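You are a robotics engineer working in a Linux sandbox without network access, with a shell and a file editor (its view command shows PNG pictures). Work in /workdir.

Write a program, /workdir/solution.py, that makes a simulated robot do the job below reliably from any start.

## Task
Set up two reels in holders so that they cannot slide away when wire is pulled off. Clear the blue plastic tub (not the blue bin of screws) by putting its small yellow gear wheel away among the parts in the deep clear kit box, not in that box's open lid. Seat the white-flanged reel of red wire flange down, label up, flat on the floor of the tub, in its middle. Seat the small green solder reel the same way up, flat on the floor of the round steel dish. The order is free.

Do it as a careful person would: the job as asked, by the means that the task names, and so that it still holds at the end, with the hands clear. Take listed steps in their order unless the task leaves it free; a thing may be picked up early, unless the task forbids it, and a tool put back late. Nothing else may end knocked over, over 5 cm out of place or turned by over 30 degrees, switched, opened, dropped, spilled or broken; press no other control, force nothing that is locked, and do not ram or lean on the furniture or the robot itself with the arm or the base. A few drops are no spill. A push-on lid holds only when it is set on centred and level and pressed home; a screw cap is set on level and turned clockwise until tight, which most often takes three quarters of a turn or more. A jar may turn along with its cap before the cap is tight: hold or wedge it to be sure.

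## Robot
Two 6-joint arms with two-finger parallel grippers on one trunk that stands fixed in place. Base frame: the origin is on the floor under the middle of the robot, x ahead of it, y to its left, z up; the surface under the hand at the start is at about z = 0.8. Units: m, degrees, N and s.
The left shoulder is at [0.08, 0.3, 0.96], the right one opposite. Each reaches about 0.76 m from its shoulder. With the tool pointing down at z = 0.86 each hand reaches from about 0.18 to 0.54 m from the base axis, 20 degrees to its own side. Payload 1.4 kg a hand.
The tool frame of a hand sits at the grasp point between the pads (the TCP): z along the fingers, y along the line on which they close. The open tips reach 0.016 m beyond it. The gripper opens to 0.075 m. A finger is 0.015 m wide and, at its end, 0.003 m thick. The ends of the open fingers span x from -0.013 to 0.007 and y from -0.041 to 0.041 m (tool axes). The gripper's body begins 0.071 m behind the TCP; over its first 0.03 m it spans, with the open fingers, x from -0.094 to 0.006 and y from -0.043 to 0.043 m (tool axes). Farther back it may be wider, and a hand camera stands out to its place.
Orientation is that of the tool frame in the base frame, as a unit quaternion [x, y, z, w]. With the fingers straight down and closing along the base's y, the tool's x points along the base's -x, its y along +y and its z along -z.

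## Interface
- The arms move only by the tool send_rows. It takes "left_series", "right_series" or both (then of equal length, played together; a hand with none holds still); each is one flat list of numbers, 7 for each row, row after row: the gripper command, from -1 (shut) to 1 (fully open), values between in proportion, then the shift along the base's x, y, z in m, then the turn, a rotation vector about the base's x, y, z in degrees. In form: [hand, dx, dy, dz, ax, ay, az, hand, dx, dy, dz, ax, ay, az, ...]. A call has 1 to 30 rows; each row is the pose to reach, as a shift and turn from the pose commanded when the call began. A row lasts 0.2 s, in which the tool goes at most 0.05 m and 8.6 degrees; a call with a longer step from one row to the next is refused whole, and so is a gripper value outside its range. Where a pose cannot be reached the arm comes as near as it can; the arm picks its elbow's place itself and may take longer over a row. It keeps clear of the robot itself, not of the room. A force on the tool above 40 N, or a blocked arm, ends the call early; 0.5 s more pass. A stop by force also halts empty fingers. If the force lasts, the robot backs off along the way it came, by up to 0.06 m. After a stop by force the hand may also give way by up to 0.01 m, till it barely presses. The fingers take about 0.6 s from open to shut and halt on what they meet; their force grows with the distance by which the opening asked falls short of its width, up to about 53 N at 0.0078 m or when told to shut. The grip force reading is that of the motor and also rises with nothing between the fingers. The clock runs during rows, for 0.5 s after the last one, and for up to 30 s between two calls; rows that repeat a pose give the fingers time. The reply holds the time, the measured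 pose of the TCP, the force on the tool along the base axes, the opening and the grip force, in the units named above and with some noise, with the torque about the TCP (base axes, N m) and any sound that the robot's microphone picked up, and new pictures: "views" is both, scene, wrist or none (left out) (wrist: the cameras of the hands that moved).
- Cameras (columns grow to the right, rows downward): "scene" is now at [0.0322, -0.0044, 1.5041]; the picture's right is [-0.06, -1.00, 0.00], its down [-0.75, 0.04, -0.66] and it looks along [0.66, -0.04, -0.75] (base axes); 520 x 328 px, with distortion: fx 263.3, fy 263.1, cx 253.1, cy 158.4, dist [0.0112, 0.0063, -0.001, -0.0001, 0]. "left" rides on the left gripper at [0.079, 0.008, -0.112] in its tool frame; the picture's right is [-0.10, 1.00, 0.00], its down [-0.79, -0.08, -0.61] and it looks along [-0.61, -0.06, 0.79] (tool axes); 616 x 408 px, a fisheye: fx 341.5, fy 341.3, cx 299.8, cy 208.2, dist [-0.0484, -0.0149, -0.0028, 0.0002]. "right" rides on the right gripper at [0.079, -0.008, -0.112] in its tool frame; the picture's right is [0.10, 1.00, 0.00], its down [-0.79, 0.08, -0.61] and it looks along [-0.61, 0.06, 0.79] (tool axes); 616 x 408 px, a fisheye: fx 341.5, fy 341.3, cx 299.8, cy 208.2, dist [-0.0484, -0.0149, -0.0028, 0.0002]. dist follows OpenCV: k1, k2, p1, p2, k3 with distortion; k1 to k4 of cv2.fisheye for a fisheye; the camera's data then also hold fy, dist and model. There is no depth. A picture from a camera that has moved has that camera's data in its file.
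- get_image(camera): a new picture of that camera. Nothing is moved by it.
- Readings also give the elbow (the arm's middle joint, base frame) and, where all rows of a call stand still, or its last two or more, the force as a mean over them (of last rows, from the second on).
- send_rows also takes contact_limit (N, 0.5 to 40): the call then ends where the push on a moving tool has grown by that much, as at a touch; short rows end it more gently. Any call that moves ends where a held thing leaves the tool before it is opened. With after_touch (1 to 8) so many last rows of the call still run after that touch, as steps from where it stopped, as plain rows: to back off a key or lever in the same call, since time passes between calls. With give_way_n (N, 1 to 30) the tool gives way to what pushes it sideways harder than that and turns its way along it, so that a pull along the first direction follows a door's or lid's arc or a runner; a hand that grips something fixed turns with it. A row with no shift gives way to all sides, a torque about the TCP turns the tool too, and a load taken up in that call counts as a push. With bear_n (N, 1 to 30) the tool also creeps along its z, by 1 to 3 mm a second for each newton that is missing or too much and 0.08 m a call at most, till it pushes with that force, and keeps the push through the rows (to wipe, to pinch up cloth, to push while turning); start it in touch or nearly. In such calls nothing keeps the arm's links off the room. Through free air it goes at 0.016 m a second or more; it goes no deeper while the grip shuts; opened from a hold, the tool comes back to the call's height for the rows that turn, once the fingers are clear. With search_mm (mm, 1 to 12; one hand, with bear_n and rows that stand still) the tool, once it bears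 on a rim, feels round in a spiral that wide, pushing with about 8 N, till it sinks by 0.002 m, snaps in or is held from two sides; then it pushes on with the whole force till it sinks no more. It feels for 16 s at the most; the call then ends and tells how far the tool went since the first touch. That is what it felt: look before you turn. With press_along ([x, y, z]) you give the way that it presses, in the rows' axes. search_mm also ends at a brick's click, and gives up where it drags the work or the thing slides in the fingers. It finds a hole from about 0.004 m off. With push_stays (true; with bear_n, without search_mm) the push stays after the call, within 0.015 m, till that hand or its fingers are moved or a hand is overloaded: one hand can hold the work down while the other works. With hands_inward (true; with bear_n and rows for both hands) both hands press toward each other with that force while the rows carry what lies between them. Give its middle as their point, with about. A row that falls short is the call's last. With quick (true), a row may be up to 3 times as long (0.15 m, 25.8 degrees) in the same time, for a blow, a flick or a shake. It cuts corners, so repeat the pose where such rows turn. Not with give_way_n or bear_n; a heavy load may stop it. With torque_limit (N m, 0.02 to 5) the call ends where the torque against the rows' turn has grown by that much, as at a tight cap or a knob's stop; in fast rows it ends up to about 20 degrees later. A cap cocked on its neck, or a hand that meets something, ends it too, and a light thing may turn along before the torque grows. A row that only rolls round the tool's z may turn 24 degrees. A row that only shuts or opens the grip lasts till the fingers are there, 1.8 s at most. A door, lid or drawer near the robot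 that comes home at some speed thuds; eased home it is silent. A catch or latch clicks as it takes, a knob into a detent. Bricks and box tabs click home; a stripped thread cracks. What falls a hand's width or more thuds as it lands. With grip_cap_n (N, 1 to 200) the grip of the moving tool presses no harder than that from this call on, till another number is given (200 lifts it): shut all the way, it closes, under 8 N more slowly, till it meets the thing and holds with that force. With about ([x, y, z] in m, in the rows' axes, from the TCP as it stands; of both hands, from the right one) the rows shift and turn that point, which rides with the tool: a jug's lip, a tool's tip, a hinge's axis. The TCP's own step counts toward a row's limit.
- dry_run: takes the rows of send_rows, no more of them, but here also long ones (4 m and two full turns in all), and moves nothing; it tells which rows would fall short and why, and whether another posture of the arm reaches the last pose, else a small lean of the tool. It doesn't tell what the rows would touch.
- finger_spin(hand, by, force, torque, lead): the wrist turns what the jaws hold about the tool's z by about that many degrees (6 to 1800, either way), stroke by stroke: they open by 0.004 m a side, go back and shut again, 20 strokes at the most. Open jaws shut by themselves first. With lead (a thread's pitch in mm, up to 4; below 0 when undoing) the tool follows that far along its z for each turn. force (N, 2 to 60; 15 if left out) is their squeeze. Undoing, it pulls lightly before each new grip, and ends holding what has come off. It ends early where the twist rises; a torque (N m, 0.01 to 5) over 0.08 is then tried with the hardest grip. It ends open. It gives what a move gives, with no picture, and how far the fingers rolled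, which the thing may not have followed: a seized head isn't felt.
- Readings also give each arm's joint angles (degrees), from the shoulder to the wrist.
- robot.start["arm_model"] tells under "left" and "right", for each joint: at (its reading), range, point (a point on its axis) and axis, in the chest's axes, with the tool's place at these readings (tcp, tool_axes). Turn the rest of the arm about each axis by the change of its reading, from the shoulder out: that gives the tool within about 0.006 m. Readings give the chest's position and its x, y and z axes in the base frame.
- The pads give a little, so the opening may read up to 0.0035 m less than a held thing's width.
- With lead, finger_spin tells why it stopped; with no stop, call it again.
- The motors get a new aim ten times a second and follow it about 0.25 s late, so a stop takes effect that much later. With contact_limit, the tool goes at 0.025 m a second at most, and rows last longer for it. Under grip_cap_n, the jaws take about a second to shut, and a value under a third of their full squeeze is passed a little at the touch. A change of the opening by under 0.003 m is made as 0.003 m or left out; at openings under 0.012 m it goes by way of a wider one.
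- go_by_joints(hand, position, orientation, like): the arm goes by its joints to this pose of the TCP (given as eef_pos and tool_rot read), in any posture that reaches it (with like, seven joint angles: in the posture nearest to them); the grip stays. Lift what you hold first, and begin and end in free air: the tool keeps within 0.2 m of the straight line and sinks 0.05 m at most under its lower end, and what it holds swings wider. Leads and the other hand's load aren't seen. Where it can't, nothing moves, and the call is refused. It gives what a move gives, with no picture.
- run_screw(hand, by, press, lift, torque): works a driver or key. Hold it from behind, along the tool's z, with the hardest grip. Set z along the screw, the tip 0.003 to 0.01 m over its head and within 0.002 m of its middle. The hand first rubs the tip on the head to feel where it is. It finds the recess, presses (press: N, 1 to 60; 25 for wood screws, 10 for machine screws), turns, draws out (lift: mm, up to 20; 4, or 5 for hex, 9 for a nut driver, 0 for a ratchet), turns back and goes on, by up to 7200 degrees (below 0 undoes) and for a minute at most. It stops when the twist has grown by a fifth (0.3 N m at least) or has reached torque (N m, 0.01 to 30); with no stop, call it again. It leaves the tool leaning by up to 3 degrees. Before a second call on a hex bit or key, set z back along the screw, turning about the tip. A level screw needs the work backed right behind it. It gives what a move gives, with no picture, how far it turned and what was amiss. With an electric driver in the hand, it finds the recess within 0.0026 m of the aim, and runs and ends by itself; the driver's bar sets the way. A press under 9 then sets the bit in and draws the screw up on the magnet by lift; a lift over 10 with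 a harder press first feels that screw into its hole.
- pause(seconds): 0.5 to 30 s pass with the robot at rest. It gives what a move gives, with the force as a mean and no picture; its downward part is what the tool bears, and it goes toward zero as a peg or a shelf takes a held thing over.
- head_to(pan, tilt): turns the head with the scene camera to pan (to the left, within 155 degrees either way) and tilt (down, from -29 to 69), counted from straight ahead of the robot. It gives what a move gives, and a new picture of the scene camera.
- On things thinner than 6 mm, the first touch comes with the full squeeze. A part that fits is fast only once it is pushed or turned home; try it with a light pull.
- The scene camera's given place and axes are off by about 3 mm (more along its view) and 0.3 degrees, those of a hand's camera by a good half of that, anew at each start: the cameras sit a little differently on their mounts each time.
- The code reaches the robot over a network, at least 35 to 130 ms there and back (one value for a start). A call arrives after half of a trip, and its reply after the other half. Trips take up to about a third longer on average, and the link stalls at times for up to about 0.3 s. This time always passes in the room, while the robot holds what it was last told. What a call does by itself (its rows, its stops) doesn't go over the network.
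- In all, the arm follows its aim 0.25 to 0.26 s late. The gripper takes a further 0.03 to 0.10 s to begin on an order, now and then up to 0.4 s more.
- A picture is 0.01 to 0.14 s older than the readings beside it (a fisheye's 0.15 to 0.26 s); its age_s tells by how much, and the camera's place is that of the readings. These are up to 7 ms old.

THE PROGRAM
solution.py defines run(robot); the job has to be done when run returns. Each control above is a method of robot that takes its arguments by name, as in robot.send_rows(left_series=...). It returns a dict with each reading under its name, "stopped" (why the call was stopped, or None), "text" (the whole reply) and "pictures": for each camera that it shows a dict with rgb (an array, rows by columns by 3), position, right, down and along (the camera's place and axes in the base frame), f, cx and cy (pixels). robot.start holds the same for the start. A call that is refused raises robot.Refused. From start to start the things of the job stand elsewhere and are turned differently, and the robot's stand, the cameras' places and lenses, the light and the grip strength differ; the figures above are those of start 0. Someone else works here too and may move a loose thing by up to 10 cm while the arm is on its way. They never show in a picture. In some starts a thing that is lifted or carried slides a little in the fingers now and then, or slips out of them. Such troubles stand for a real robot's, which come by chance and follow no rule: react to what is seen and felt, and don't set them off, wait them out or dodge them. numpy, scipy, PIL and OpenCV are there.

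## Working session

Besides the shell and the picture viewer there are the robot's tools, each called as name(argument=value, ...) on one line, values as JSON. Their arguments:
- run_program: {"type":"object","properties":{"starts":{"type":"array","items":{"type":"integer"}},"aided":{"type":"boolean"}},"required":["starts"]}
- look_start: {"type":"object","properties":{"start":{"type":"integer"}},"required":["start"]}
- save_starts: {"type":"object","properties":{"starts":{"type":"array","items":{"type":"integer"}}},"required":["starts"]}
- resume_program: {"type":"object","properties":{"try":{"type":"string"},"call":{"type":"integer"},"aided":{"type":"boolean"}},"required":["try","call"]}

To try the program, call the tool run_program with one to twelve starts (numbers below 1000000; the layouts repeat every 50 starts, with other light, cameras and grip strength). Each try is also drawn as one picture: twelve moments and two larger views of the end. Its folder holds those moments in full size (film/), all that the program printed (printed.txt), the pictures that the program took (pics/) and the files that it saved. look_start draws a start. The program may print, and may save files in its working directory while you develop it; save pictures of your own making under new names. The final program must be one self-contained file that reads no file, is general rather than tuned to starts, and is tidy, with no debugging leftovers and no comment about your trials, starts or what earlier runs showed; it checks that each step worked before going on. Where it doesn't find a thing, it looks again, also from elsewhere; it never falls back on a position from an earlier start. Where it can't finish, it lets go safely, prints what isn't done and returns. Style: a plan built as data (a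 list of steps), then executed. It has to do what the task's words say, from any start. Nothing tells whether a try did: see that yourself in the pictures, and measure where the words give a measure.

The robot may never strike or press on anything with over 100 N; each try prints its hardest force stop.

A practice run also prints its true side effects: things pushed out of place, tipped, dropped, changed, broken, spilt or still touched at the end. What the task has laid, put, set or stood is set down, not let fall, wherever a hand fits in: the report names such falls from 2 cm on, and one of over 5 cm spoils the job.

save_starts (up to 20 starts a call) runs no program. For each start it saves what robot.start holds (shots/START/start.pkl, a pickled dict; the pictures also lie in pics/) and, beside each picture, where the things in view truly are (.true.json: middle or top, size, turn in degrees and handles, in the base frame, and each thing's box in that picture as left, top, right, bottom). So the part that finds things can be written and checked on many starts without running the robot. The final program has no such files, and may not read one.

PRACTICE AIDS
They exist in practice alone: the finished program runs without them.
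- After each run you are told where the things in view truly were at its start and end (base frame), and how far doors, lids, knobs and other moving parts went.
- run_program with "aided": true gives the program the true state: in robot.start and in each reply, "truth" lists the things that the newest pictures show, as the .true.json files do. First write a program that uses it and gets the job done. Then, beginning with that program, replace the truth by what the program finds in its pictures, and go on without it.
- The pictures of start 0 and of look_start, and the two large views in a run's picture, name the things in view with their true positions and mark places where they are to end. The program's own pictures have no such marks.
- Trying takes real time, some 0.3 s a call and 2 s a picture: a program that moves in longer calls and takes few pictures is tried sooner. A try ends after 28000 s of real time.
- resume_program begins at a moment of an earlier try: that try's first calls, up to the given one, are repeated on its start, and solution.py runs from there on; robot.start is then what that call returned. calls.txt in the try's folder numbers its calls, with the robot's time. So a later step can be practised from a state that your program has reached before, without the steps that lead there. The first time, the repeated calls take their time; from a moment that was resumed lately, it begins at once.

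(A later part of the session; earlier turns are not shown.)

View /workdir/tmp/m.png

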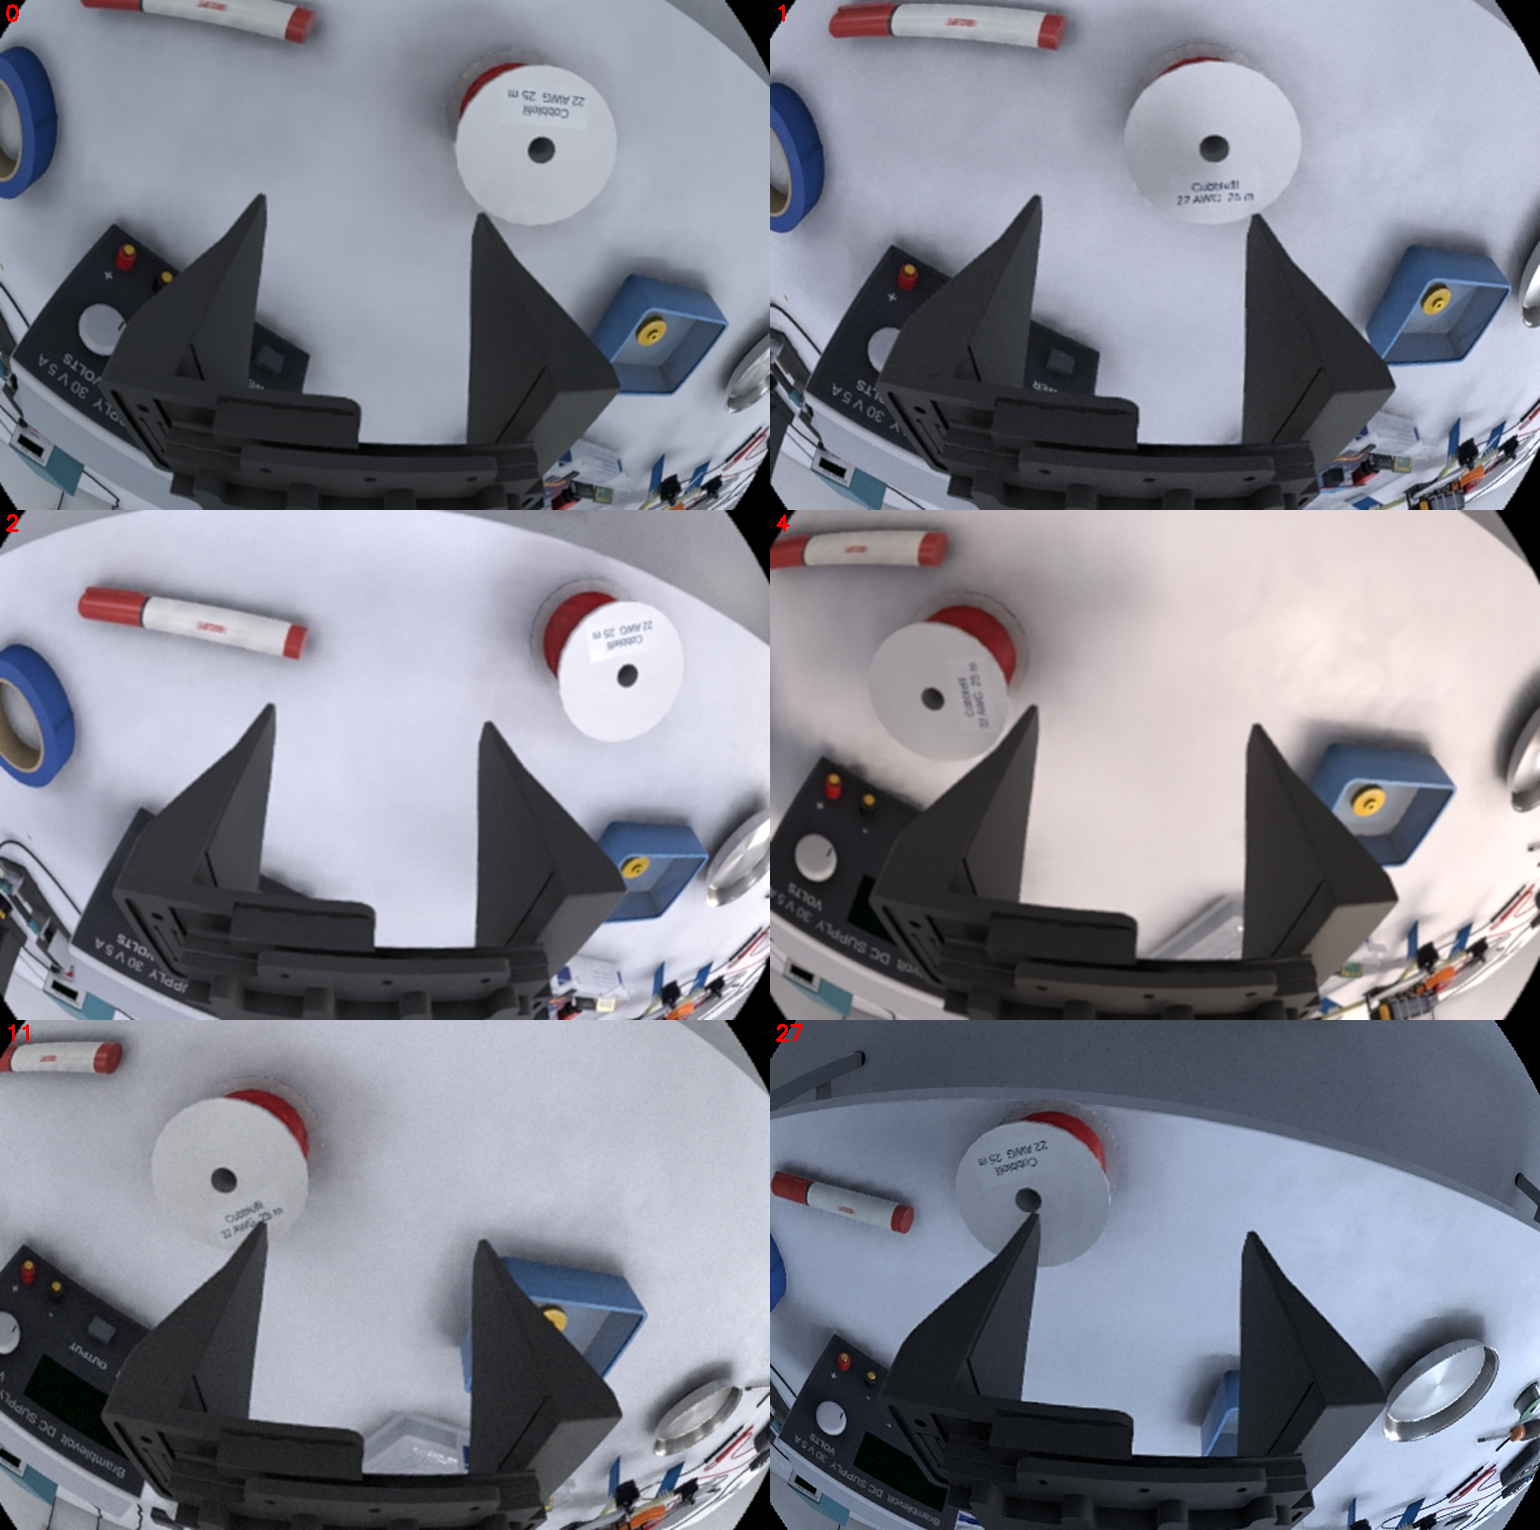

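```bash
cd /workdir; mkdir -p dev; cat > dev/geo.py <<'E'
import numpy as np, cv2, pickle, json
from scipy.spatial.transform import Rotation as Rot
from scipy.optimize import least_squares
def camR(p): 
    R=np.array([p['right'],p['down'],p['along']],float).T
    u,_,vt=np.linalg.svd(R); return u@vt
def proj_c(p,C):
    C=np.atleast_2d(C); d=p['dist']
    if p['model']=='fisheye':
        r=np.hypot(C[:,0],C[:,1])+1e-12; th=np.arctan2(r,C[:,2]); t2=th*th
        k=th*(1+t2*(d[0]+t2*(d[1]+t2*(d[2]+t2*d[3]))))/r
        x,y=C[:,0]*k,C[:,1]*k
    else:
        a,b=C[:,0]/C[:,2],C[:,1]/C[:,2]; r2=a*a+b*b; k=1+r2*(d[0]+r2*(d[1]+r2*d[4]))
        x=a*k+2*d[2]*a*b+d[3]*(r2+2*a*a); y=b*k+d[2]*(r2+2*b*b)+2*d[3]*a*b
    return np.c_[p['cx']+p['f']*x,p['cy']+p['fy']*y]
def proj(p,P): return proj_c(p,(np.atleast_2d(P)-p['position'])@camR(p))
def circle(c,r,n=60):
    a=np.linspace(0,2*np.pi,n,endpoint=False); return np.array(c)+r*np.c_[np.cos(a),np.sin(a),0*a]
def rect(c,sx,sy,yaw,n=10):
    k=np.array([[1,1],[-1,1],[-1,-1],[1,-1],[1,1]])*[sx/2,sy/2]
    P=np.vstack([np.linspace(k[i],k[i+1],n,endpoint=False) for i in range(4)])
    return np.array(c)+Rot.from_euler('z',yaw,degrees=True).apply(np.c_[P,0*P[:,0]])
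def draw(im,uv,col,sc=1,closed=True):
    cv2.polylines(im,[np.int32(((uv+0.5)*sc-0.5)*16)],closed,col,1,cv2.LINE_AA,4)
def outlines(T):
    o=[]
    for t in T:
        n=t['name']
        if n in('wire reel','solder reel','gear wheel','steel parts dish'):
            o.append(circle(t['centre'][:2]+[t['foot_top_z'][1]],t['size'][0]/2))
        if n in('plastic cell tub','deep kit box'):
            o.append(rect(t['centre'][:2]+[t['foot_top_z'][1]],t['size'][0],t['size'][1],t['yaw']))
    return o
def fk(m,q):
    R=np.eye(3); t=np.zeros(3); J=[]
    for i in range(7):
        ax=np.array(m['axis'][i]); pt=np.array(m['point'][i]); J.append(R@pt+t+[0,0,.96])
        if not ax.any(): continue
        Q=Rot.from_rotvec(ax/np.linalg.norm(ax)*np.radians(q[i]-m['at'][i])).as_matrix()
        t=t+R@(pt-Q@pt); R=R@Q
    return R@np.array(m['tcp'])+t+[0,0,.96], R@np.array(m['tool_axes']).T, J
def ik(m,p,Rt,q0=None):
    idx=[0,1,3,4,5,6]; rg=np.array(m['range'])[idx]
    def f(x):
        q=np.zeros(7); q[idx]=x; a,B,_=fk(m,q)
        return np.r_[(a-p)*1000,Rot.from_matrix(B@Rt.T).as_rotvec(degrees=True)*3]
    r=least_squares(f,np.array(m['at'] if q0 is None else q0)[idx],bounds=(rg[:,0],rg[:,1]))
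    return r.x,np.linalg.norm(r.fun)
def tool(yaw,tilt):
    return (Rot.from_euler('z',yaw,degrees=True)*Rot.from_euler('y',180-tilt,degrees=True)).as_matrix()
E
cat > tmp/a.py <<'E'
import sys; sys.path.insert(0,'dev')
from geo import *
ims=[]
for s,cam in [(0,'right'),(1,'right'),(2,'right'),(4,'right'),(0,'left'),(7,'left')]:
    d=pickle.load(open(f'shots/{s}/start.pkl','rb')); p=d['pictures'][cam]
    T=json.load(open(f'shots/{s}/pics/000_scene.true.json'))['things']
    im=p['rgb'][:,:,::-1].copy()
    for o in outlines(T): draw(im,proj(p,o),(0,0,255))
    R=Rot.from_quat(d[cam+'_tool_rot']).as_matrix(); 
    for y in(-.0375,.0375):
        draw(im,proj(p,np.array(d[cam+'_eef_pos'])+np.array([[-.013,y,.016],[.007,y,.016],[0,y,0]])@R.T),(0,255,0))
    ims.append(im)
cv2.imwrite('tmp/m.png',np.vstack([np.hstack(ims[i:i+2]) for i in range(0,6,2)]))
m=d['arm_model']['right']
for P in [(.48,-.08,.82),(.53,-.03,.82),(.58,-.18,.82),(.58,-.03,.82),(.68,-.085,.85),(.73,-.035,.85),(.78,-.185,.85),(.31,-.215,.84),(.33,-.13,.84),(.402,-.387,.84),(.558,-.21,.84)]:
    az=np.degrees(np.arctan2(P[1]+.3,P[0]-.06))
    o=f'{P} az {az:.0f}: '
    for tilt in range(0,80,5):
        q,e=ik(m,np.array(P),tool(az,tilt))
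        if e<1: o+=f'{tilt}(e{q[2]:.0f},w{q[3]:.0f}) '
    print(o)
E
python3 tmp/a.py
```

```text
(0.48, -0.08, 0.82) az 28: 0(e34,w77) 5(e52,w64) 10(e64,w53) 15(e74,w44) 20(e83,w35) 25(e91,w26) 30(e98,w17) 35(e105,w8) 40(e111,w-2) 45(e117,w-11) 50(e122,w-21) 55(e127,w-30) 60(e131,w-41) 65(e135,w-51) 70(e137,w-62) 75(e139,w-73) 
(0.53, -0.03, 0.82) az 30: 15(e27,w66) 20(e49,w50) 25(e62,w38) 30(e73,w28) 35(e82,w17) 40(e89,w8) 45(e96,w-2) 50(e102,w-12) 55(e108,w-22) 60(e112,w-32) 65(e116,w-41) 70(e120,w-51) 75(e122,w-61) 
(0.58, -0.18, 0.82) az 13: 15(e38,w61) 20(e55,w47) 25(e67,w36) 30(e76,w26) 35(e85,w16) 40(e92,w6) 45(e99,w-3) 50(e105,w-13) 55(e110,w-23) 60(e115,w-33) 65(e119,w-43) 70(e122,w-53) 75(e124,w-63) 
(0.58, -0.03, 0.82) az 27: 25(e26,w56) 30(e49,w39) 35(e62,w27) 40(e72,w16) 45(e80,w5) 50(e88,w-5) 55(e94,w-15) 60(e99,w-25) 65(e103,w-35) 70(e107,w-44) 75(e109,w-54) 
(0.68, -0.085, 0.85) az 19: 45(e37,w30) 50(e53,w16) 55(e63,w4) 60(e71,w-7) 65(e78,w-17) 70(e83,w-27) 75(e87,w-37) 
(0.73, -0.035, 0.85) az 22: 60(e14,w22) 65(e40,w1) 70(e51,w-11) 75(e57,w-22) 
(0.78, -0.185, 0.85) az 9: 65(e30,w6) 70(e44,w-8) 75(e52,w-19) 
(0.31, -0.215, 0.84) az 19: 0(e119,w44) 5(e124,w39) 10(e129,w33) 15(e134,w28) 20(e139,w22) 25(e144,w16) 30(e149,w10) 35(e154,w3) 40(e159,w-4) 45(e164,w-11) 50(e169,w-20) 55(e174,w-29) 
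(0.33, -0.13, 0.84) az 32: 0(e104,w49) 5(e110,w43) 10(e116,w36) 15(e121,w30) 20(e127,w23) 25(e132,w16) 30(e138,w9) 35(e143,w1) 40(e148,w-7) 45(e153,w-15) 50(e158,w-24) 55(e163,w-35) 60(e167,w-47) 65(e171,w-62) 70(e174,w-79) 
(0.402, -0.387, 0.84) az -14: 0(e94,w53) 5(e100,w46) 10(e106,w39) 15(e112,w32) 20(e118,w25) 25(e124,w17) 30(e130,w10) 35(e135,w2) 40(e141,w-6) 45(e146,w-15) 50(e151,w-24) 55(e155,w-35) 60(e160,w-46) 65(e163,w-59) 70(e167,w-74) 
(0.558, -0.21, 0.84) az 10: 10(e39,w67) 15(e55,w55) 20(e67,w44) 25(e77,w34) 30(e85,w25) 35(e93,w15) 40(e100,w6) 45(e106,w-3) 50(e112,w-13) 55(e117,w-23) 60(e122,w-32) 65(e126,w-43) 70(e129,w-53) 75(e132,w-63) 
```

View /workdir/tmp/m.png

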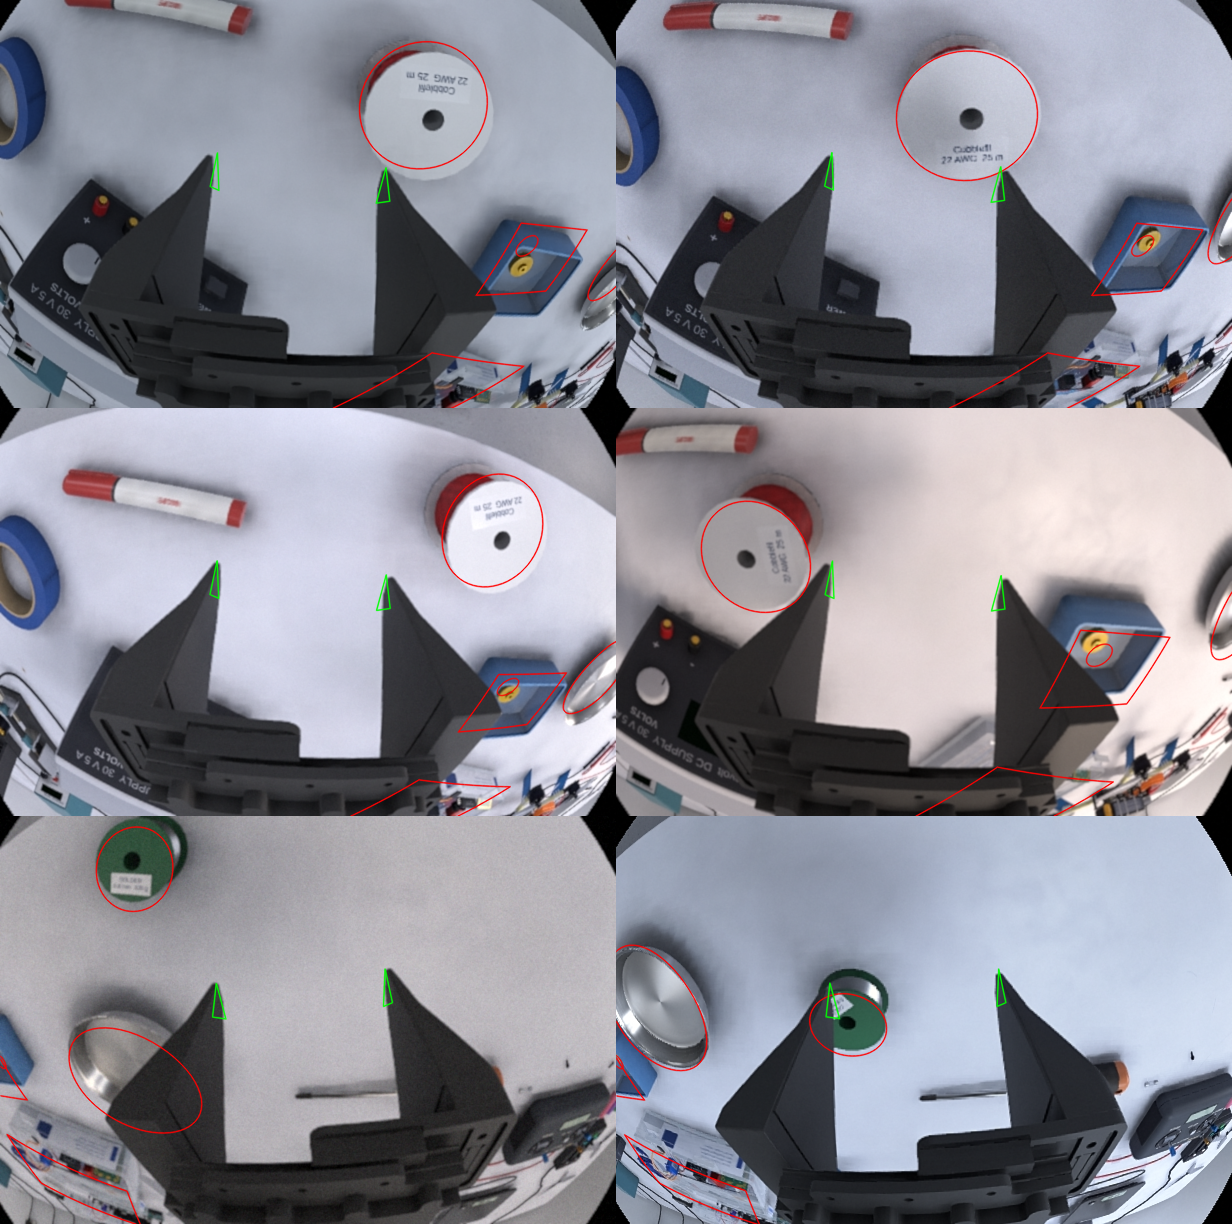

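```bash
cd /workdir; cat > dev/explib.py <<'E'
import numpy as np, cv2, pickle, json
from scipy.spatial.transform import Rotation as Rot
np.set_printoptions(precision=4,suppress=True,linewidth=200)
def tool(yaw,tilt,roll=0):
    return Rot.from_euler('z',yaw,degrees=True)*Rot.from_euler('y',180-tilt,degrees=True)*Rot.from_euler('z',roll,degrees=True)
class X:
    def __init__(s,robot):
        s.r=robot; s.last=robot.start; s.log=[('start',robot.start)]; s.g={'left':1,'right':1}; s.T={}
        s.note(robot.start,'start',False)
    def note(s,rep,tag,add=True):
        if add: s.log.append((tag,rep))
        if 'left_eef_pos' in rep: s.last=rep
        t=rep.get('truth')
        if t:
            if isinstance(t,dict): t=t.get('things',t)
            for x in t:
                if isinstance(x,dict): s.T[x['name']]=x
        return rep
    def pose(s,h): return np.array(s.last[h+'_eef_pos']),Rot.from_quat(s.last[h+'_tool_rot'])
    def move(s,h,p,R=None,g=None,step=0.03,views='none',hold=1,tag='',**k):
        p0,R0=s.pose(h); R=R0 if R is None else R
        if g is not None: s.g[h]=g
        d=np.array(p)-p0; w=(R*R0.inv()).as_rotvec(degrees=True)
        n=int(min(30-hold,max(1,np.ceil(np.linalg.norm(d)/step),np.ceil(np.linalg.norm(w)/7))))
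        rows=[[s.g[h],*(d*min(1,i/n)),*(w*min(1,i/n))] for i in range(1,n+1+hold)]
        a={h+'_series':[float(v) for r in rows for v in r]}
        if views!='none': a['views']=views
        rep=s.note(s.r.send_rows(**a,**k),tag)
        p1,R1=s.pose(h)
        print(f"{len(s.log)-1} {tag} t={rep['t']:.1f} d={d*1000} err={(p1-p)*1000} rot={(R1*R.inv()).as_rotvec(degrees=True).round(1)} F={rep[h+'_wrist_force']} gap={rep[h+'_finger_gap']} gf={rep[h+'_grip_force']} stop={rep['stopped']}")
        return rep
    def save(s): pickle.dump(s.log,open('log.pkl','wb'))
E
cat > dev/e1.py <<'E'
def run(robot):
    x=X(robot)
    try:
        print(type(robot.start['truth']), str(robot.start['truth'])[:300])
        r=x.note(robot.head_to(pan=0,tilt=52),'head'); print(r['text'])
        T=x.T
        tub=np.array(T['plastic cell tub']['centre']); wr=np.array(T['wire reel']['centre']); kb=np.array(T['deep kit box']['centre'])
        so=np.array(T['solder reel']['centre']); di=np.array(T['steel parts dish']['centre'])
        p,R=x.pose('right'); x.move('right',p+[0,0,.04])
        for dz in (.09,.05): 
            x.move('right',[wr[0],wr[1],.845+dz],tool(10,0),tag='reel')
            r=x.move('right',[wr[0],wr[1],.845+dz],tool(10,0),tag='reel')
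            x.move('right',[wr[0],wr[1],.845+dz],tool(10,0),views='wrist',tag='reel')
        print(r['text'])
        x.move('right',[wr[0],wr[1],.845+.028],tool(10,0),tag='reel')
        x.move('right',[wr[0],wr[1],.845+.028],tool(10,0),views='both',tag='reel')
        x.move('right',[wr[0],wr[1],.92],tool(10,0))
        for z in (.92,.87):
            x.move('right',[tub[0],tub[1],z],tool(20,15),tag='tub')
            x.move('right',[tub[0],tub[1],z],tool(20,15),views='wrist',tag='tub')
        x.move('right',[tub[0],tub[1],.96],tool(20,15))
        for P,t in (((.6,-.14,.99),35),((.66,-.12,.96),45),((.63,-.135,.91),35),((.68,-.12,.92),50)):
            x.move('right',P,tool(16,t),tag='box')
            x.move('right',P,tool(16,t),views='both',tag='box')
        x.move('right',(.45,-.3,.98),tool(0,10),tag='away')
        p,R=x.pose('left'); x.move('left',p+[0,0,.03])
        for z in (.92,.86):
            x.move('left',[so[0],so[1],z],tool(-15,0),tag='solder')
            x.move('left',[so[0],so[1],z],tool(-15,0),views='wrist',tag='solder')
        x.move('left',[so[0],so[1],.92],tool(-15,0),tag='solder')
        for z in (.92,.86):
            x.move('left',[di[0],di[1],z],tool(-15,15),tag='dish')
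            x.move('left',[di[0],di[1],z],tool(-15,15),views='wrist',tag='dish')
        x.move('left',(.45,.3,.98),tool(0,10),tag='away',views='scene')
        r=robot.get_image(camera='left'); print(r.keys(), r['text'])
    finally: x.save()
E
cat dev/explib.py dev/e1.py > solution.py
```

```text
(no output)
```

run_program(starts=[0], aided=true)

```text
start 0: the program ran to its end; ended at 47 s after 37 calls; force stops 0; side effects: none; picture: runs/003_start0/film.png
truly, at the start (base frame, m): gear wheel middle [0.48, -0.08, 0.809], turned -180.0 degrees; deep kit box middle [0.714, -0.085, 0.827], turned 157.0 degrees; wire reel middle [0.367, -0.24, 0.822], turned -77.0 degrees; plastic cell tub middle [0.48, -0.08, 0.818], turned -180.0 degrees; solder reel middle [0.332, 0.212, 0.813], turned 72.0 degrees; dish top [0.501, 0.145, 0.814], turned -82.0 degrees; marker pen middle [0.33, -0.41, 0.809], turned -100.0 degrees; voltage knob middle [0.483, -0.427, 0.884], turned to 0.0 degrees (shut 0.0, open 270.0); output button middle [0.521, -0.379, 0.829], slid to -0.0 (shut 0.0, open 0.003); supply power button middle [0.54, -0.346, 0.829], slid to -0.0 (shut 0.0, open 0.003); cross screwdriver middle [0.558, 0.385, 0.815], turned -87.0 degrees; steel parts dish middle [0.501, 0.145, 0.815], turned -82.0 degrees; bench power supply middle [0.561, -0.42, 0.864], turned -120.0 degrees; hex key middle [0.607, 0.455, 0.802], turned -100.0 degrees; masking tape middle [0.4, -0.57, 0.812], turned -180.0 degrees; deep kit box catch middle [0.601, -0.084, 0.854], turned to 90.0 degrees (shut 0.0, open 90.0)
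truly, at the end (base frame, m): gear wheel middle [0.48, -0.08, 0.809], turned -180.0 degrees; deep kit box middle [0.714, -0.085, 0.827], turned 157.0 degrees; wire reel middle [0.337, -0.298, 0.822], turned -76.0 degrees; plastic cell tub middle [0.48, -0.08, 0.818], turned -180.0 degrees; solder reel middle [0.332, 0.212, 0.813], turned 72.0 degrees; dish top [0.501, 0.145, 0.814], turned -82.0 degrees; voltage knob middle [0.483, -0.427, 0.884], turned to 0.0 degrees (shut 0.0, open 270.0); supply power button middle [0.54, -0.346, 0.829], slid to -0.0 (shut 0.0, open 0.003); output button middle [0.521, -0.379, 0.829], slid to -0.0 (shut 0.0, open 0.003); bench power supply middle [0.561, -0.42, 0.864], turned -120.0 degrees; cross screwdriver middle [0.558, 0.385, 0.815], turned -87.0 degrees; steel parts dish middle [0.501, 0.145, 0.815], turned -82.0 degrees; marker pen middle [0.33, -0.41, 0.809], turned -100.0 degrees; hex key middle [0.607, 0.455, 0.802], turned -100.0 degrees; deep kit box catch middle [0.601, -0.084, 0.854], turned to 90.0 degrees (shut 0.0, open 90.0); servo lead middle [0.663, -0.136, 0.863]
truly, parts that move: voltage knob turns from 0 (shut) to 270 (open) degrees: 0 at the start, 0 to 0 on the way, 0 at the end; output button slides from 0 (shut) to 3 (open) mm: -0 at the start, -0 to -0 on the way, -0 at the end; supply power button slides from 0 (shut) to 3 (open) mm: -0 at the start, -0 to -0 on the way, -0 at the end; deep kit box catch turns from 0 (shut) to 90 (open) degrees: 90 at the start, 90 to 90 on the way, 90 at the end; deep kit box catch turns from 0 (shut) to 90 (open) degrees: 90 at the start, 90 to 90 on the way, 90 at the end; deep kit box catch turns from 0 (shut) to 90 (open) degrees: 90 at the start, 90 to 90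 on the way, 90 at the end; thumb stick turns from -25 (shut) to 25 (open) degrees: -0 at the start, -0 to -0 on the way, -0 at the end; servo horn turns from -90 (shut) to 90 (open) degrees: -0 at the start, -0 to -0 on the way, -0 at the end
[-1.5  0.5 -1.9] rot=[-0.1  0.6 -0.1] F=[-4.8, -1.7, -3.2] gap=0.0749 gf=0.1 stop=None
18 box t=21.8 d=[ 1.5 -0.5  1.9] err=[1.1 0.8 2.2] rot=[ 0.1 -0.1  0.1] F=[-7.0, -1.6, -2.2] gap=0.0749 gf=0.1 stop=None
19 box t=23.2 d=[ 58.9  19.2 -32.2] err=[-1.8 -1.2  2.7] rot=[0.1 0.  0.1] F=[-5.1, -0.2, 1.2] gap=0.0749 gf=0.0 stop=None
20 box t=24.1 d=[ 1.8  1.2 -2.7] err=[ 0.9 -0.5 -4.6] rot=[0.  0.3 0.1] F=[-7.2, -2.2, -3.1] gap=0.0749 gf=0.0 stop=None
21 box t=25.3 d=[-30.9 -14.5 -45.4] err=[ -0.8   2.3 -11.5] rot=[-0.6  0.9 -0.1] F=[2.1, 0.7, 0.0] gap=0.0749 gf=0.0 stop=None
22 box t=26.3 d=[ 0.8 -2.3 11.5] err=[-0.3 -0.4 -3.7] rot=[-0.4  0.5 -0.3] F=[-1.8, -0.1, -2.3] gap=0.0749 gf=0.2 stop=None
23 box t=27.8 d=[50.3 15.4 13.7] err=[ 0.4 -0.5  3.1] rot=[ 0.3 -0.3  0.3] F=[-5.0, -0.7, -1.1] gap=0.0749 gf=0.0 stop=None
24 box t=28.8 d=[-0.4  0.5 -3.1] err=[0. 0. 3.] rot=[ 0.3 -0.3  0.3] F=[0.1, 0.1, -0.9] gap=0.0749 gf=0.1 stop=None
25 away t=31.6 d=[-230. -180.   57.] err=[4.7 0.3 2.9] rot=[-0.3 -0.6 -0.1] F=[4.6, 1.0, 1.8] gap=0.0749 gf=0.0 stop=None
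26  t=32.8 d=[ 0.  0. 30.] err=[-1.6 -0.1 -6.2] rot=[-0.   0.8 -0. ] F=[1.1, 0.1, -2.1] gap=0.0749 gf=0.1 stop=None
27 solder t=34.4 d=[-60.8 -89.5   6.7] err=[3.4 0.4 4.4] rot=[-0.2 -0.3 -0.1] F=[-0.7, 1.1, -1.0] gap=0.0749 gf=0.1 stop=None
28 solder t=35.3 d=[-3.4 -0.4 -4.4] err=[-0.7  0.8  0.2] rot=[-0.1  0.1 -0.1] F=[4.9, -0.5, 1.2] gap=0.0749 gf=0.1 stop=None
29 solder t=36.7 d=[  0.7  -0.8 -60.2] err=[ 0.6 -0.6  4. ] rot=[-0.5 -0.9 -0.1] F=[0.9, 0.1, 2.0] gap=0.0749 gf=0.0 stop=None
30 solder t=37.7 d=[-0.6  0.6 -4. ] err=[-1.1 -0.6 -1.4] rot=[ 0.2 -0.1 -0.1] F=[1.0, 0.9, 0.7] gap=0.0749 gf=0.0 stop=None
31 solder t=39.1 d=[ 1.1  0.6 61.4] err=[-2.4  0.4 -6.1] rot=[ 0.5  1.1 -0.1] F=[-3.7, 0.9, -2.4] gap=0.0749 gf=0.0 stop=None
32 dish t=41.3 d=[171.4 -67.4   6.1] err=[0.  1.9 6.8] rot=[-0.3 -0.7  0. ] F=[-5.8, 2.4, -1.2] gap=0.0749 gf=0.2 stop=None
33 dish t=42.3 d=[ 0.  -1.9 -6.8] err=[ 0.5 -1.  -0.1] rot=[ 0.1 -0.1  0.2] F=[-3.9, 2.3, -0.7] gap=0.0749 gf=0.0 stop=None
34 dish t=43.5 d=[ -0.5   1.  -59.9] err=[ 2.8 -1.8  5.1] rot=[-0.2 -0.6  0.3] F=[0.7, 0.4, 0.3] gap=0.0749 gf=0.1 stop=None
35 dish t=44.4 d=[-2.8  1.8 -5.1] err=[-1.3  0.2 -3.2] rot=[0.1 0.1 0.1] F=[1.5, -0.4, 1.9] gap=0.0749 gf=0.1 stop=None
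36 away t=46.6 d=[-49.7 154.8 123.2] err=[ -0.6   0.5 -10.6] rot=[ 0.1  1.6 -0.1] F=[-0.8, -1.1, -1.6] gap=0.0749 gf=0.0 stop=None
dict_keys(['stopped', 'text', 'taken', 'truth', 'pictures']) taken
```

```bash
cd /workdir; ls runs/003_start0 runs/003_start0/pics | head -60; head -c 5000 runs/003_start0/printed.txt; head -5 runs/003_start0/calls.txt | cut -c1-300
```

```text
runs/003_start0:
calls.txt
film
film.png
log.pkl
pics
printed.txt
solution.py

runs/003_start0/pics:
000_left.json
000_left.png
000_right.json
000_right.png
000_scene.json
000_scene.png
001_scene.json
001_scene.png
005_right.json
005_right.png
009_right.json
009_right.png
011_right.json
011_right.png
011_scene.json
011_scene.png
014_right.json
014_right.png
017_right.json
017_right.png
020_right.json
020_right.png
020_scene.json
020_scene.png
022_right.json
022_right.png
022_scene.json
022_scene.png
024_right.json
024_right.png
024_scene.json
024_scene.png
026_right.json
026_right.png
026_scene.json
026_scene.png
031_left.json
031_left.png
033_left.json
033_left.png
037_left.json
037_left.png
039_left.json
039_left.png
040_scene.json
040_scene.png
041_left.json
041_left.png
<class 'list'> [{'name': 'gear wheel', 'centre': [0.48, -0.08, 0.809], 'size': [0.026, 0.026, 0.01], 'yaw': -180.0, 'tilt': 0, 'foot_top_z': [0.804, 0.814]}, {'name': 'deep kit box', 'centre': [0.714, -0.085, 0.827], 'size': [0.177, 0.218, 0.055], 'yaw': 157.0, 'tilt': 0, 'foot_top_z': [0.8, 0.855]}, {'name': 'wir
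t: 1.1
left_eef_pos: [0.3943, 0.3017, 0.8895]
left_tool_rot: [-0.001, 1.0, -0.002, -0.006]
left_wrist_force: [0.1, -0.5, -0.6]
left_moment: [-0.02, -0.01, 0.0]
left_finger_gap: 0.0749
left_grip_force: 0.1
left_joint angles: [-0.4, 26.5, 0.0, 92.7, 61.5, 89.8, -0.3]
left_elbow: [0.1982, 0.301, 1.1961]
right_eef_pos: [0.398, -0.2992, 0.8842]
right_tool_rot: [-0.005, 1.0, -0.003, 0.002]
right_wrist_force: [0.7, 0.6, -0.3]
right_moment: [-0.02, 0.01, 0.01]
right_finger_gap: 0.0749
right_grip_force: 0.1
right_joint angles: [0.3, 26.8, 0.0, 93.3, 59.7, 90.3, -0.3]
right_elbow: [0.1992, -0.2991, 1.1959]
chest position: [-0.0, -0.0002, 0.96]
chest axes: [[1.0, 0.0, 0.0], [0.0, 1.0, 0.0], [0.0, 0.0, 1.0]]
head pan, tilt: [0.1, 52.0]
2  t=2.3 d=[ 0.  0. 40.] err=[-0.3  0.3 -6.7] rot=[-0.   0.8 -0. ] F=[4.0, -0.6, -0.6] gap=0.0749 gf=0.1 stop=None
3 reel t=3.7 d=[-30.7  58.9  17.5] err=[ 3.7 -2.5  2.8] rot=[ 0.2 -0.7 -0. ] F=[5.0, -0.2, 0.5] gap=0.0749 gf=0.1 stop=None
4 reel t=4.7 d=[-3.7  2.5 -2.8] err=[ 0.  -0.7  1.2] rot=[ 0.  -0.2  0.1] F=[3.0, -0.8, 1.7] gap=0.0749 gf=0.0 stop=None
5 reel t=5.7 d=[ 0.   0.7 -1.2] err=[-1.   0.3  1. ] rot=[-0.   0.   0.1] F=[0.4, -1.4, -0.2] gap=0.0749 gf=0.0 stop=None
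6 reel t=6.8 d=[  1.   -0.3 -41. ] err=[-0.6  0.2  5.2] rot=[ 0.  -0.3  0.1] F=[0.2, -0.7, 2.7] gap=0.0749 gf=0.0 stop=None
7 reel t=7.8 d=[ 0.6 -0.2 -5.2] err=[-0.2  0.4  0. ] rot=[ 0.  -0.3 -0.2] F=[1.1, 0.1, 1.3] gap=0.0749 gf=0.0 stop=None
8 reel t=8.8 d=[ 0.2 -0.4  0. ] err=[-0.9  0.2 -1.5] rot=[-0.   0.1 -0.2] F=[-1.8, -0.7, 0.6] gap=0.0749 gf=0.0 stop=None
t: 7.8
left_eef_pos: [0.3944, 0.3017, 0.8895]
left_tool_rot: [-0.001, 1.0, -0.002, -0.006]
left_wrist_force: [0.3, 0.0, 0.3]
left_moment: [-0.01, 0.01, 0.02]
left_finger_gap: 0.0749
left_grip_force: 0.0
left_joint angles: [-0.4, 26.5, 0.0, 92.7, 61.5, 89.8, -0.3]
left_elbow: [0.1982, 0.301, 1.1961]
right_eef_pos: [0.3668, -0.2396, 0.895]
right_tool_rot: [-0.085, 0.996, 0.0, 0.003]
right_wrist_force: [1.1, 0.1, 1.3]
right_moment: [-0.03, 0.04, 0.02]
right_finger_gap: 0.0749
right_grip_force: 0.0
right_joint angles: [11.0, 20.7, 0.0, 99.5, 59.4, 90.0, 1.1]
right_elbow: [0.171, -0.2776, 1.207]
right joints allow a turn about the tool's z of: [120.0, -120.0]
chest position: [-0.0, -0.0002, 0.96]
chest axes: [[1.0, 0.0, 0.0], [0.0, 1.0, 0.0], [0.0, 0.0, 1.0]]
head pan, tilt: [0.1, 52.0]
9 reel t=9.9 d=[  0.9  -0.2 -20.5] err=[1.3 0.6 1.4] rot=[-0.   0.2 -0. ] F=[3.4, 0.7, 0.9] gap=0.0749 gf=0.0 stop=None
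10 reel t=10.9 d=[-1.3 -0.6 -1.4] err=[-0.2  0.5 -2. ] rot=[-0.   0.2 -0. ] F=[3.8, 0.3, 1.7] gap=0.0749 gf=0.1 stop=None
11  t=12.1 d=[ 0.2 -0.5 49. ] err=[-3.3 -0.2 -5.8] rot=[-0.2  1.1 -0. ] F=[-1.4, 0.5, -2.2] gap=0.0749 gf=0.0 stop=None
12 tub t=14.3 d=[116.3 160.2   5.8] err=[1.2 0.2 7.9] rot=[ 0.7 -1.1  0.2] F=[-10.0, -5.8, -3.3] gap=0.0749 gf=0.1 stop=None
13 tub t=15.3 d=[-1.2 -0.2 -7.9] err=[0.4 0.7 1.9] rot=[-0.1 -0.3  0.2] F=[-4.7, -3.7, -0.9] gap=0.0749 gf=0.1 stop=None
14 tub t=16.4 d=[ -0.4  -0.7 -51.9] err=[1.6 0.9 1.1] rot=[-0.  -0.3  0.1] F=[1.5, 0.5, 0.3] gap=0.0749 gf=0.0 stop=None
15 tub t=17.4 d=[-1.6 -0.9 -1.1] err=[-0.6 -0.6 -1.5] rot=[-0.2  0.2 -0.2] F=[-1.0, 0.0, 2.1] gap=0.0749 gf=0.1 stop=None
16  t=19.0 d=[ 0.6  0.6 91.5] err=[-0.6 -0.3 -0.7] rot=[ 0.2 -0.1 -0.1] F=[-6.3, -2.4, -2.3] gap=0.0749 gf=0.0 stop=None
17 box t=20.8 d=[120.6 -59.7  30.7] err=[-1.5  0.5 -1.9] rot=[-0.1  0.6 -0.1] F=[-4.8, -1.7, -3.2] gap=0.0749 gf=0.1 stop=None
18 box t=21.8 d=[ 1.5 -0.5  1.9] err=[1.1 0.8 2.2] rot=[ 0.1 -0.1  0.1] F=[-7.0, -1.6, -2.2] gap=0.0749 gf=0.1 stop=None
19 box t=23.2 d=[ 58.9  19.2 -32.2] err=[-1.8 -1.2  2.7] rot=[0.1 0.  0.1] F=[-5.1, -0.2, 1.2] gap=0.0749 gf=0.0 stop=None
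20 box t=24.1 d=[ 1.8  1.2 -2.7] err=[ 0.9 -0.5 -4.6] rot=[0.  0.3 0.1] F=[-7.2, -2.2, -3.1] gap=0.0749 gf=0.0 stop=None
21 box t=25.3 d=[-30.9 -14.5 -45.4] err=[ -0.8   2.3 -11.5] rot=[-0.6  0.9 -0.1] F=[2.1, 0.7, 0.0] gap=0.0749 gf=0.0 stop=None
22 box t=26.3 d=[ 0.8 -2.3 11.5] err=[-0.3 -0.4 -3.7] rot=[-0.4  0.5 -0.3] F=[-1.8, -0.1, -2.3] gap=0.0749 gf=0.2 stop=None
23 box t=27.8 d=[50.3 15.4 13.7] err=[ 0.4 -0.5  3.1] rot=[ 0.3 -0.3  0.3] F=[-5.0, -0.7, -1.1] gap=0.0749 gf=0.0 stop=None
24 box t=28.8 d=[-0.4  0.5 -3.1] err=[0. 0. 3.] rot=[ 0.3 -0.3  0.3] F=[0.1, 0.1, -0.9] gap=0.0749 gf=0.1 stop=None
25 away t=31.6 d=[-230. -180.   57.] err=[4.7 0.3 2.9] rot=[-0.3 -0.6 -0.1] F=[4.6, 1.0, 1.8] gap=0.0749 gf=0.0 stop=None
26  t=32.8 d=[ 0.  0. 30.] err=[-1.6 -0.1 -6.2] rot=[-0.   0.8 -0. ] F=[1.1, 0.1, -2.1] gap=0.0749 gf=0.1 stop=None
27 solder t=34.4 d=[-60.8 -89.5   6.7] err=[3.4 0.4 4.4] rot=[-0.2 -0.3 -0.1] F=[-0.7, 1.1, -1.0] gap=0.0749 gf=0.1 1 1.1 s head_to
2 2.3 s send_rows
3 3.7 s send_rows
4 4.7 s send_rows
5 5.7 s send_rows
```

```bash
cd /workdir; cat > dev/mp.py <<'E'
import sys,cv2,numpy as np
# mp.py dir cols scale names...
d=sys.argv[1]; cols=int(sys.argv[2]); sc=float(sys.argv[3]); ims=[]
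for n in sys.argv[4:]:
    im=cv2.imread(f'{d}/{n}.png'); im=cv2.resize(im,(int(616*sc),int(408*sc)),interpolation=cv2.INTER_CUBIC if sc>1 else cv2.INTER_AREA)
    cv2.putText(im,n,(5,18),0,0.5,(0,0,255),1); ims.append(im)
while len(ims)%cols: ims.append(ims[0]*0)
cv2.imwrite('/workdir/tmp/m.png',np.vstack([np.hstack(ims[i:i+cols]) for i in range(0,len(ims),cols)]))
E
python3 dev/mp.py runs/003_start0/pics 2 1.25 020_right 022_right 024_right 026_right; cp tmp/m.png tmp/m0.png;  python3 dev/mp.py runs/003_start0/pics 3 0.85 005_right 011_right 014_right 017_right 031_left 033_left 037_left 039_left 026_scene
```

```text
(no output)
```

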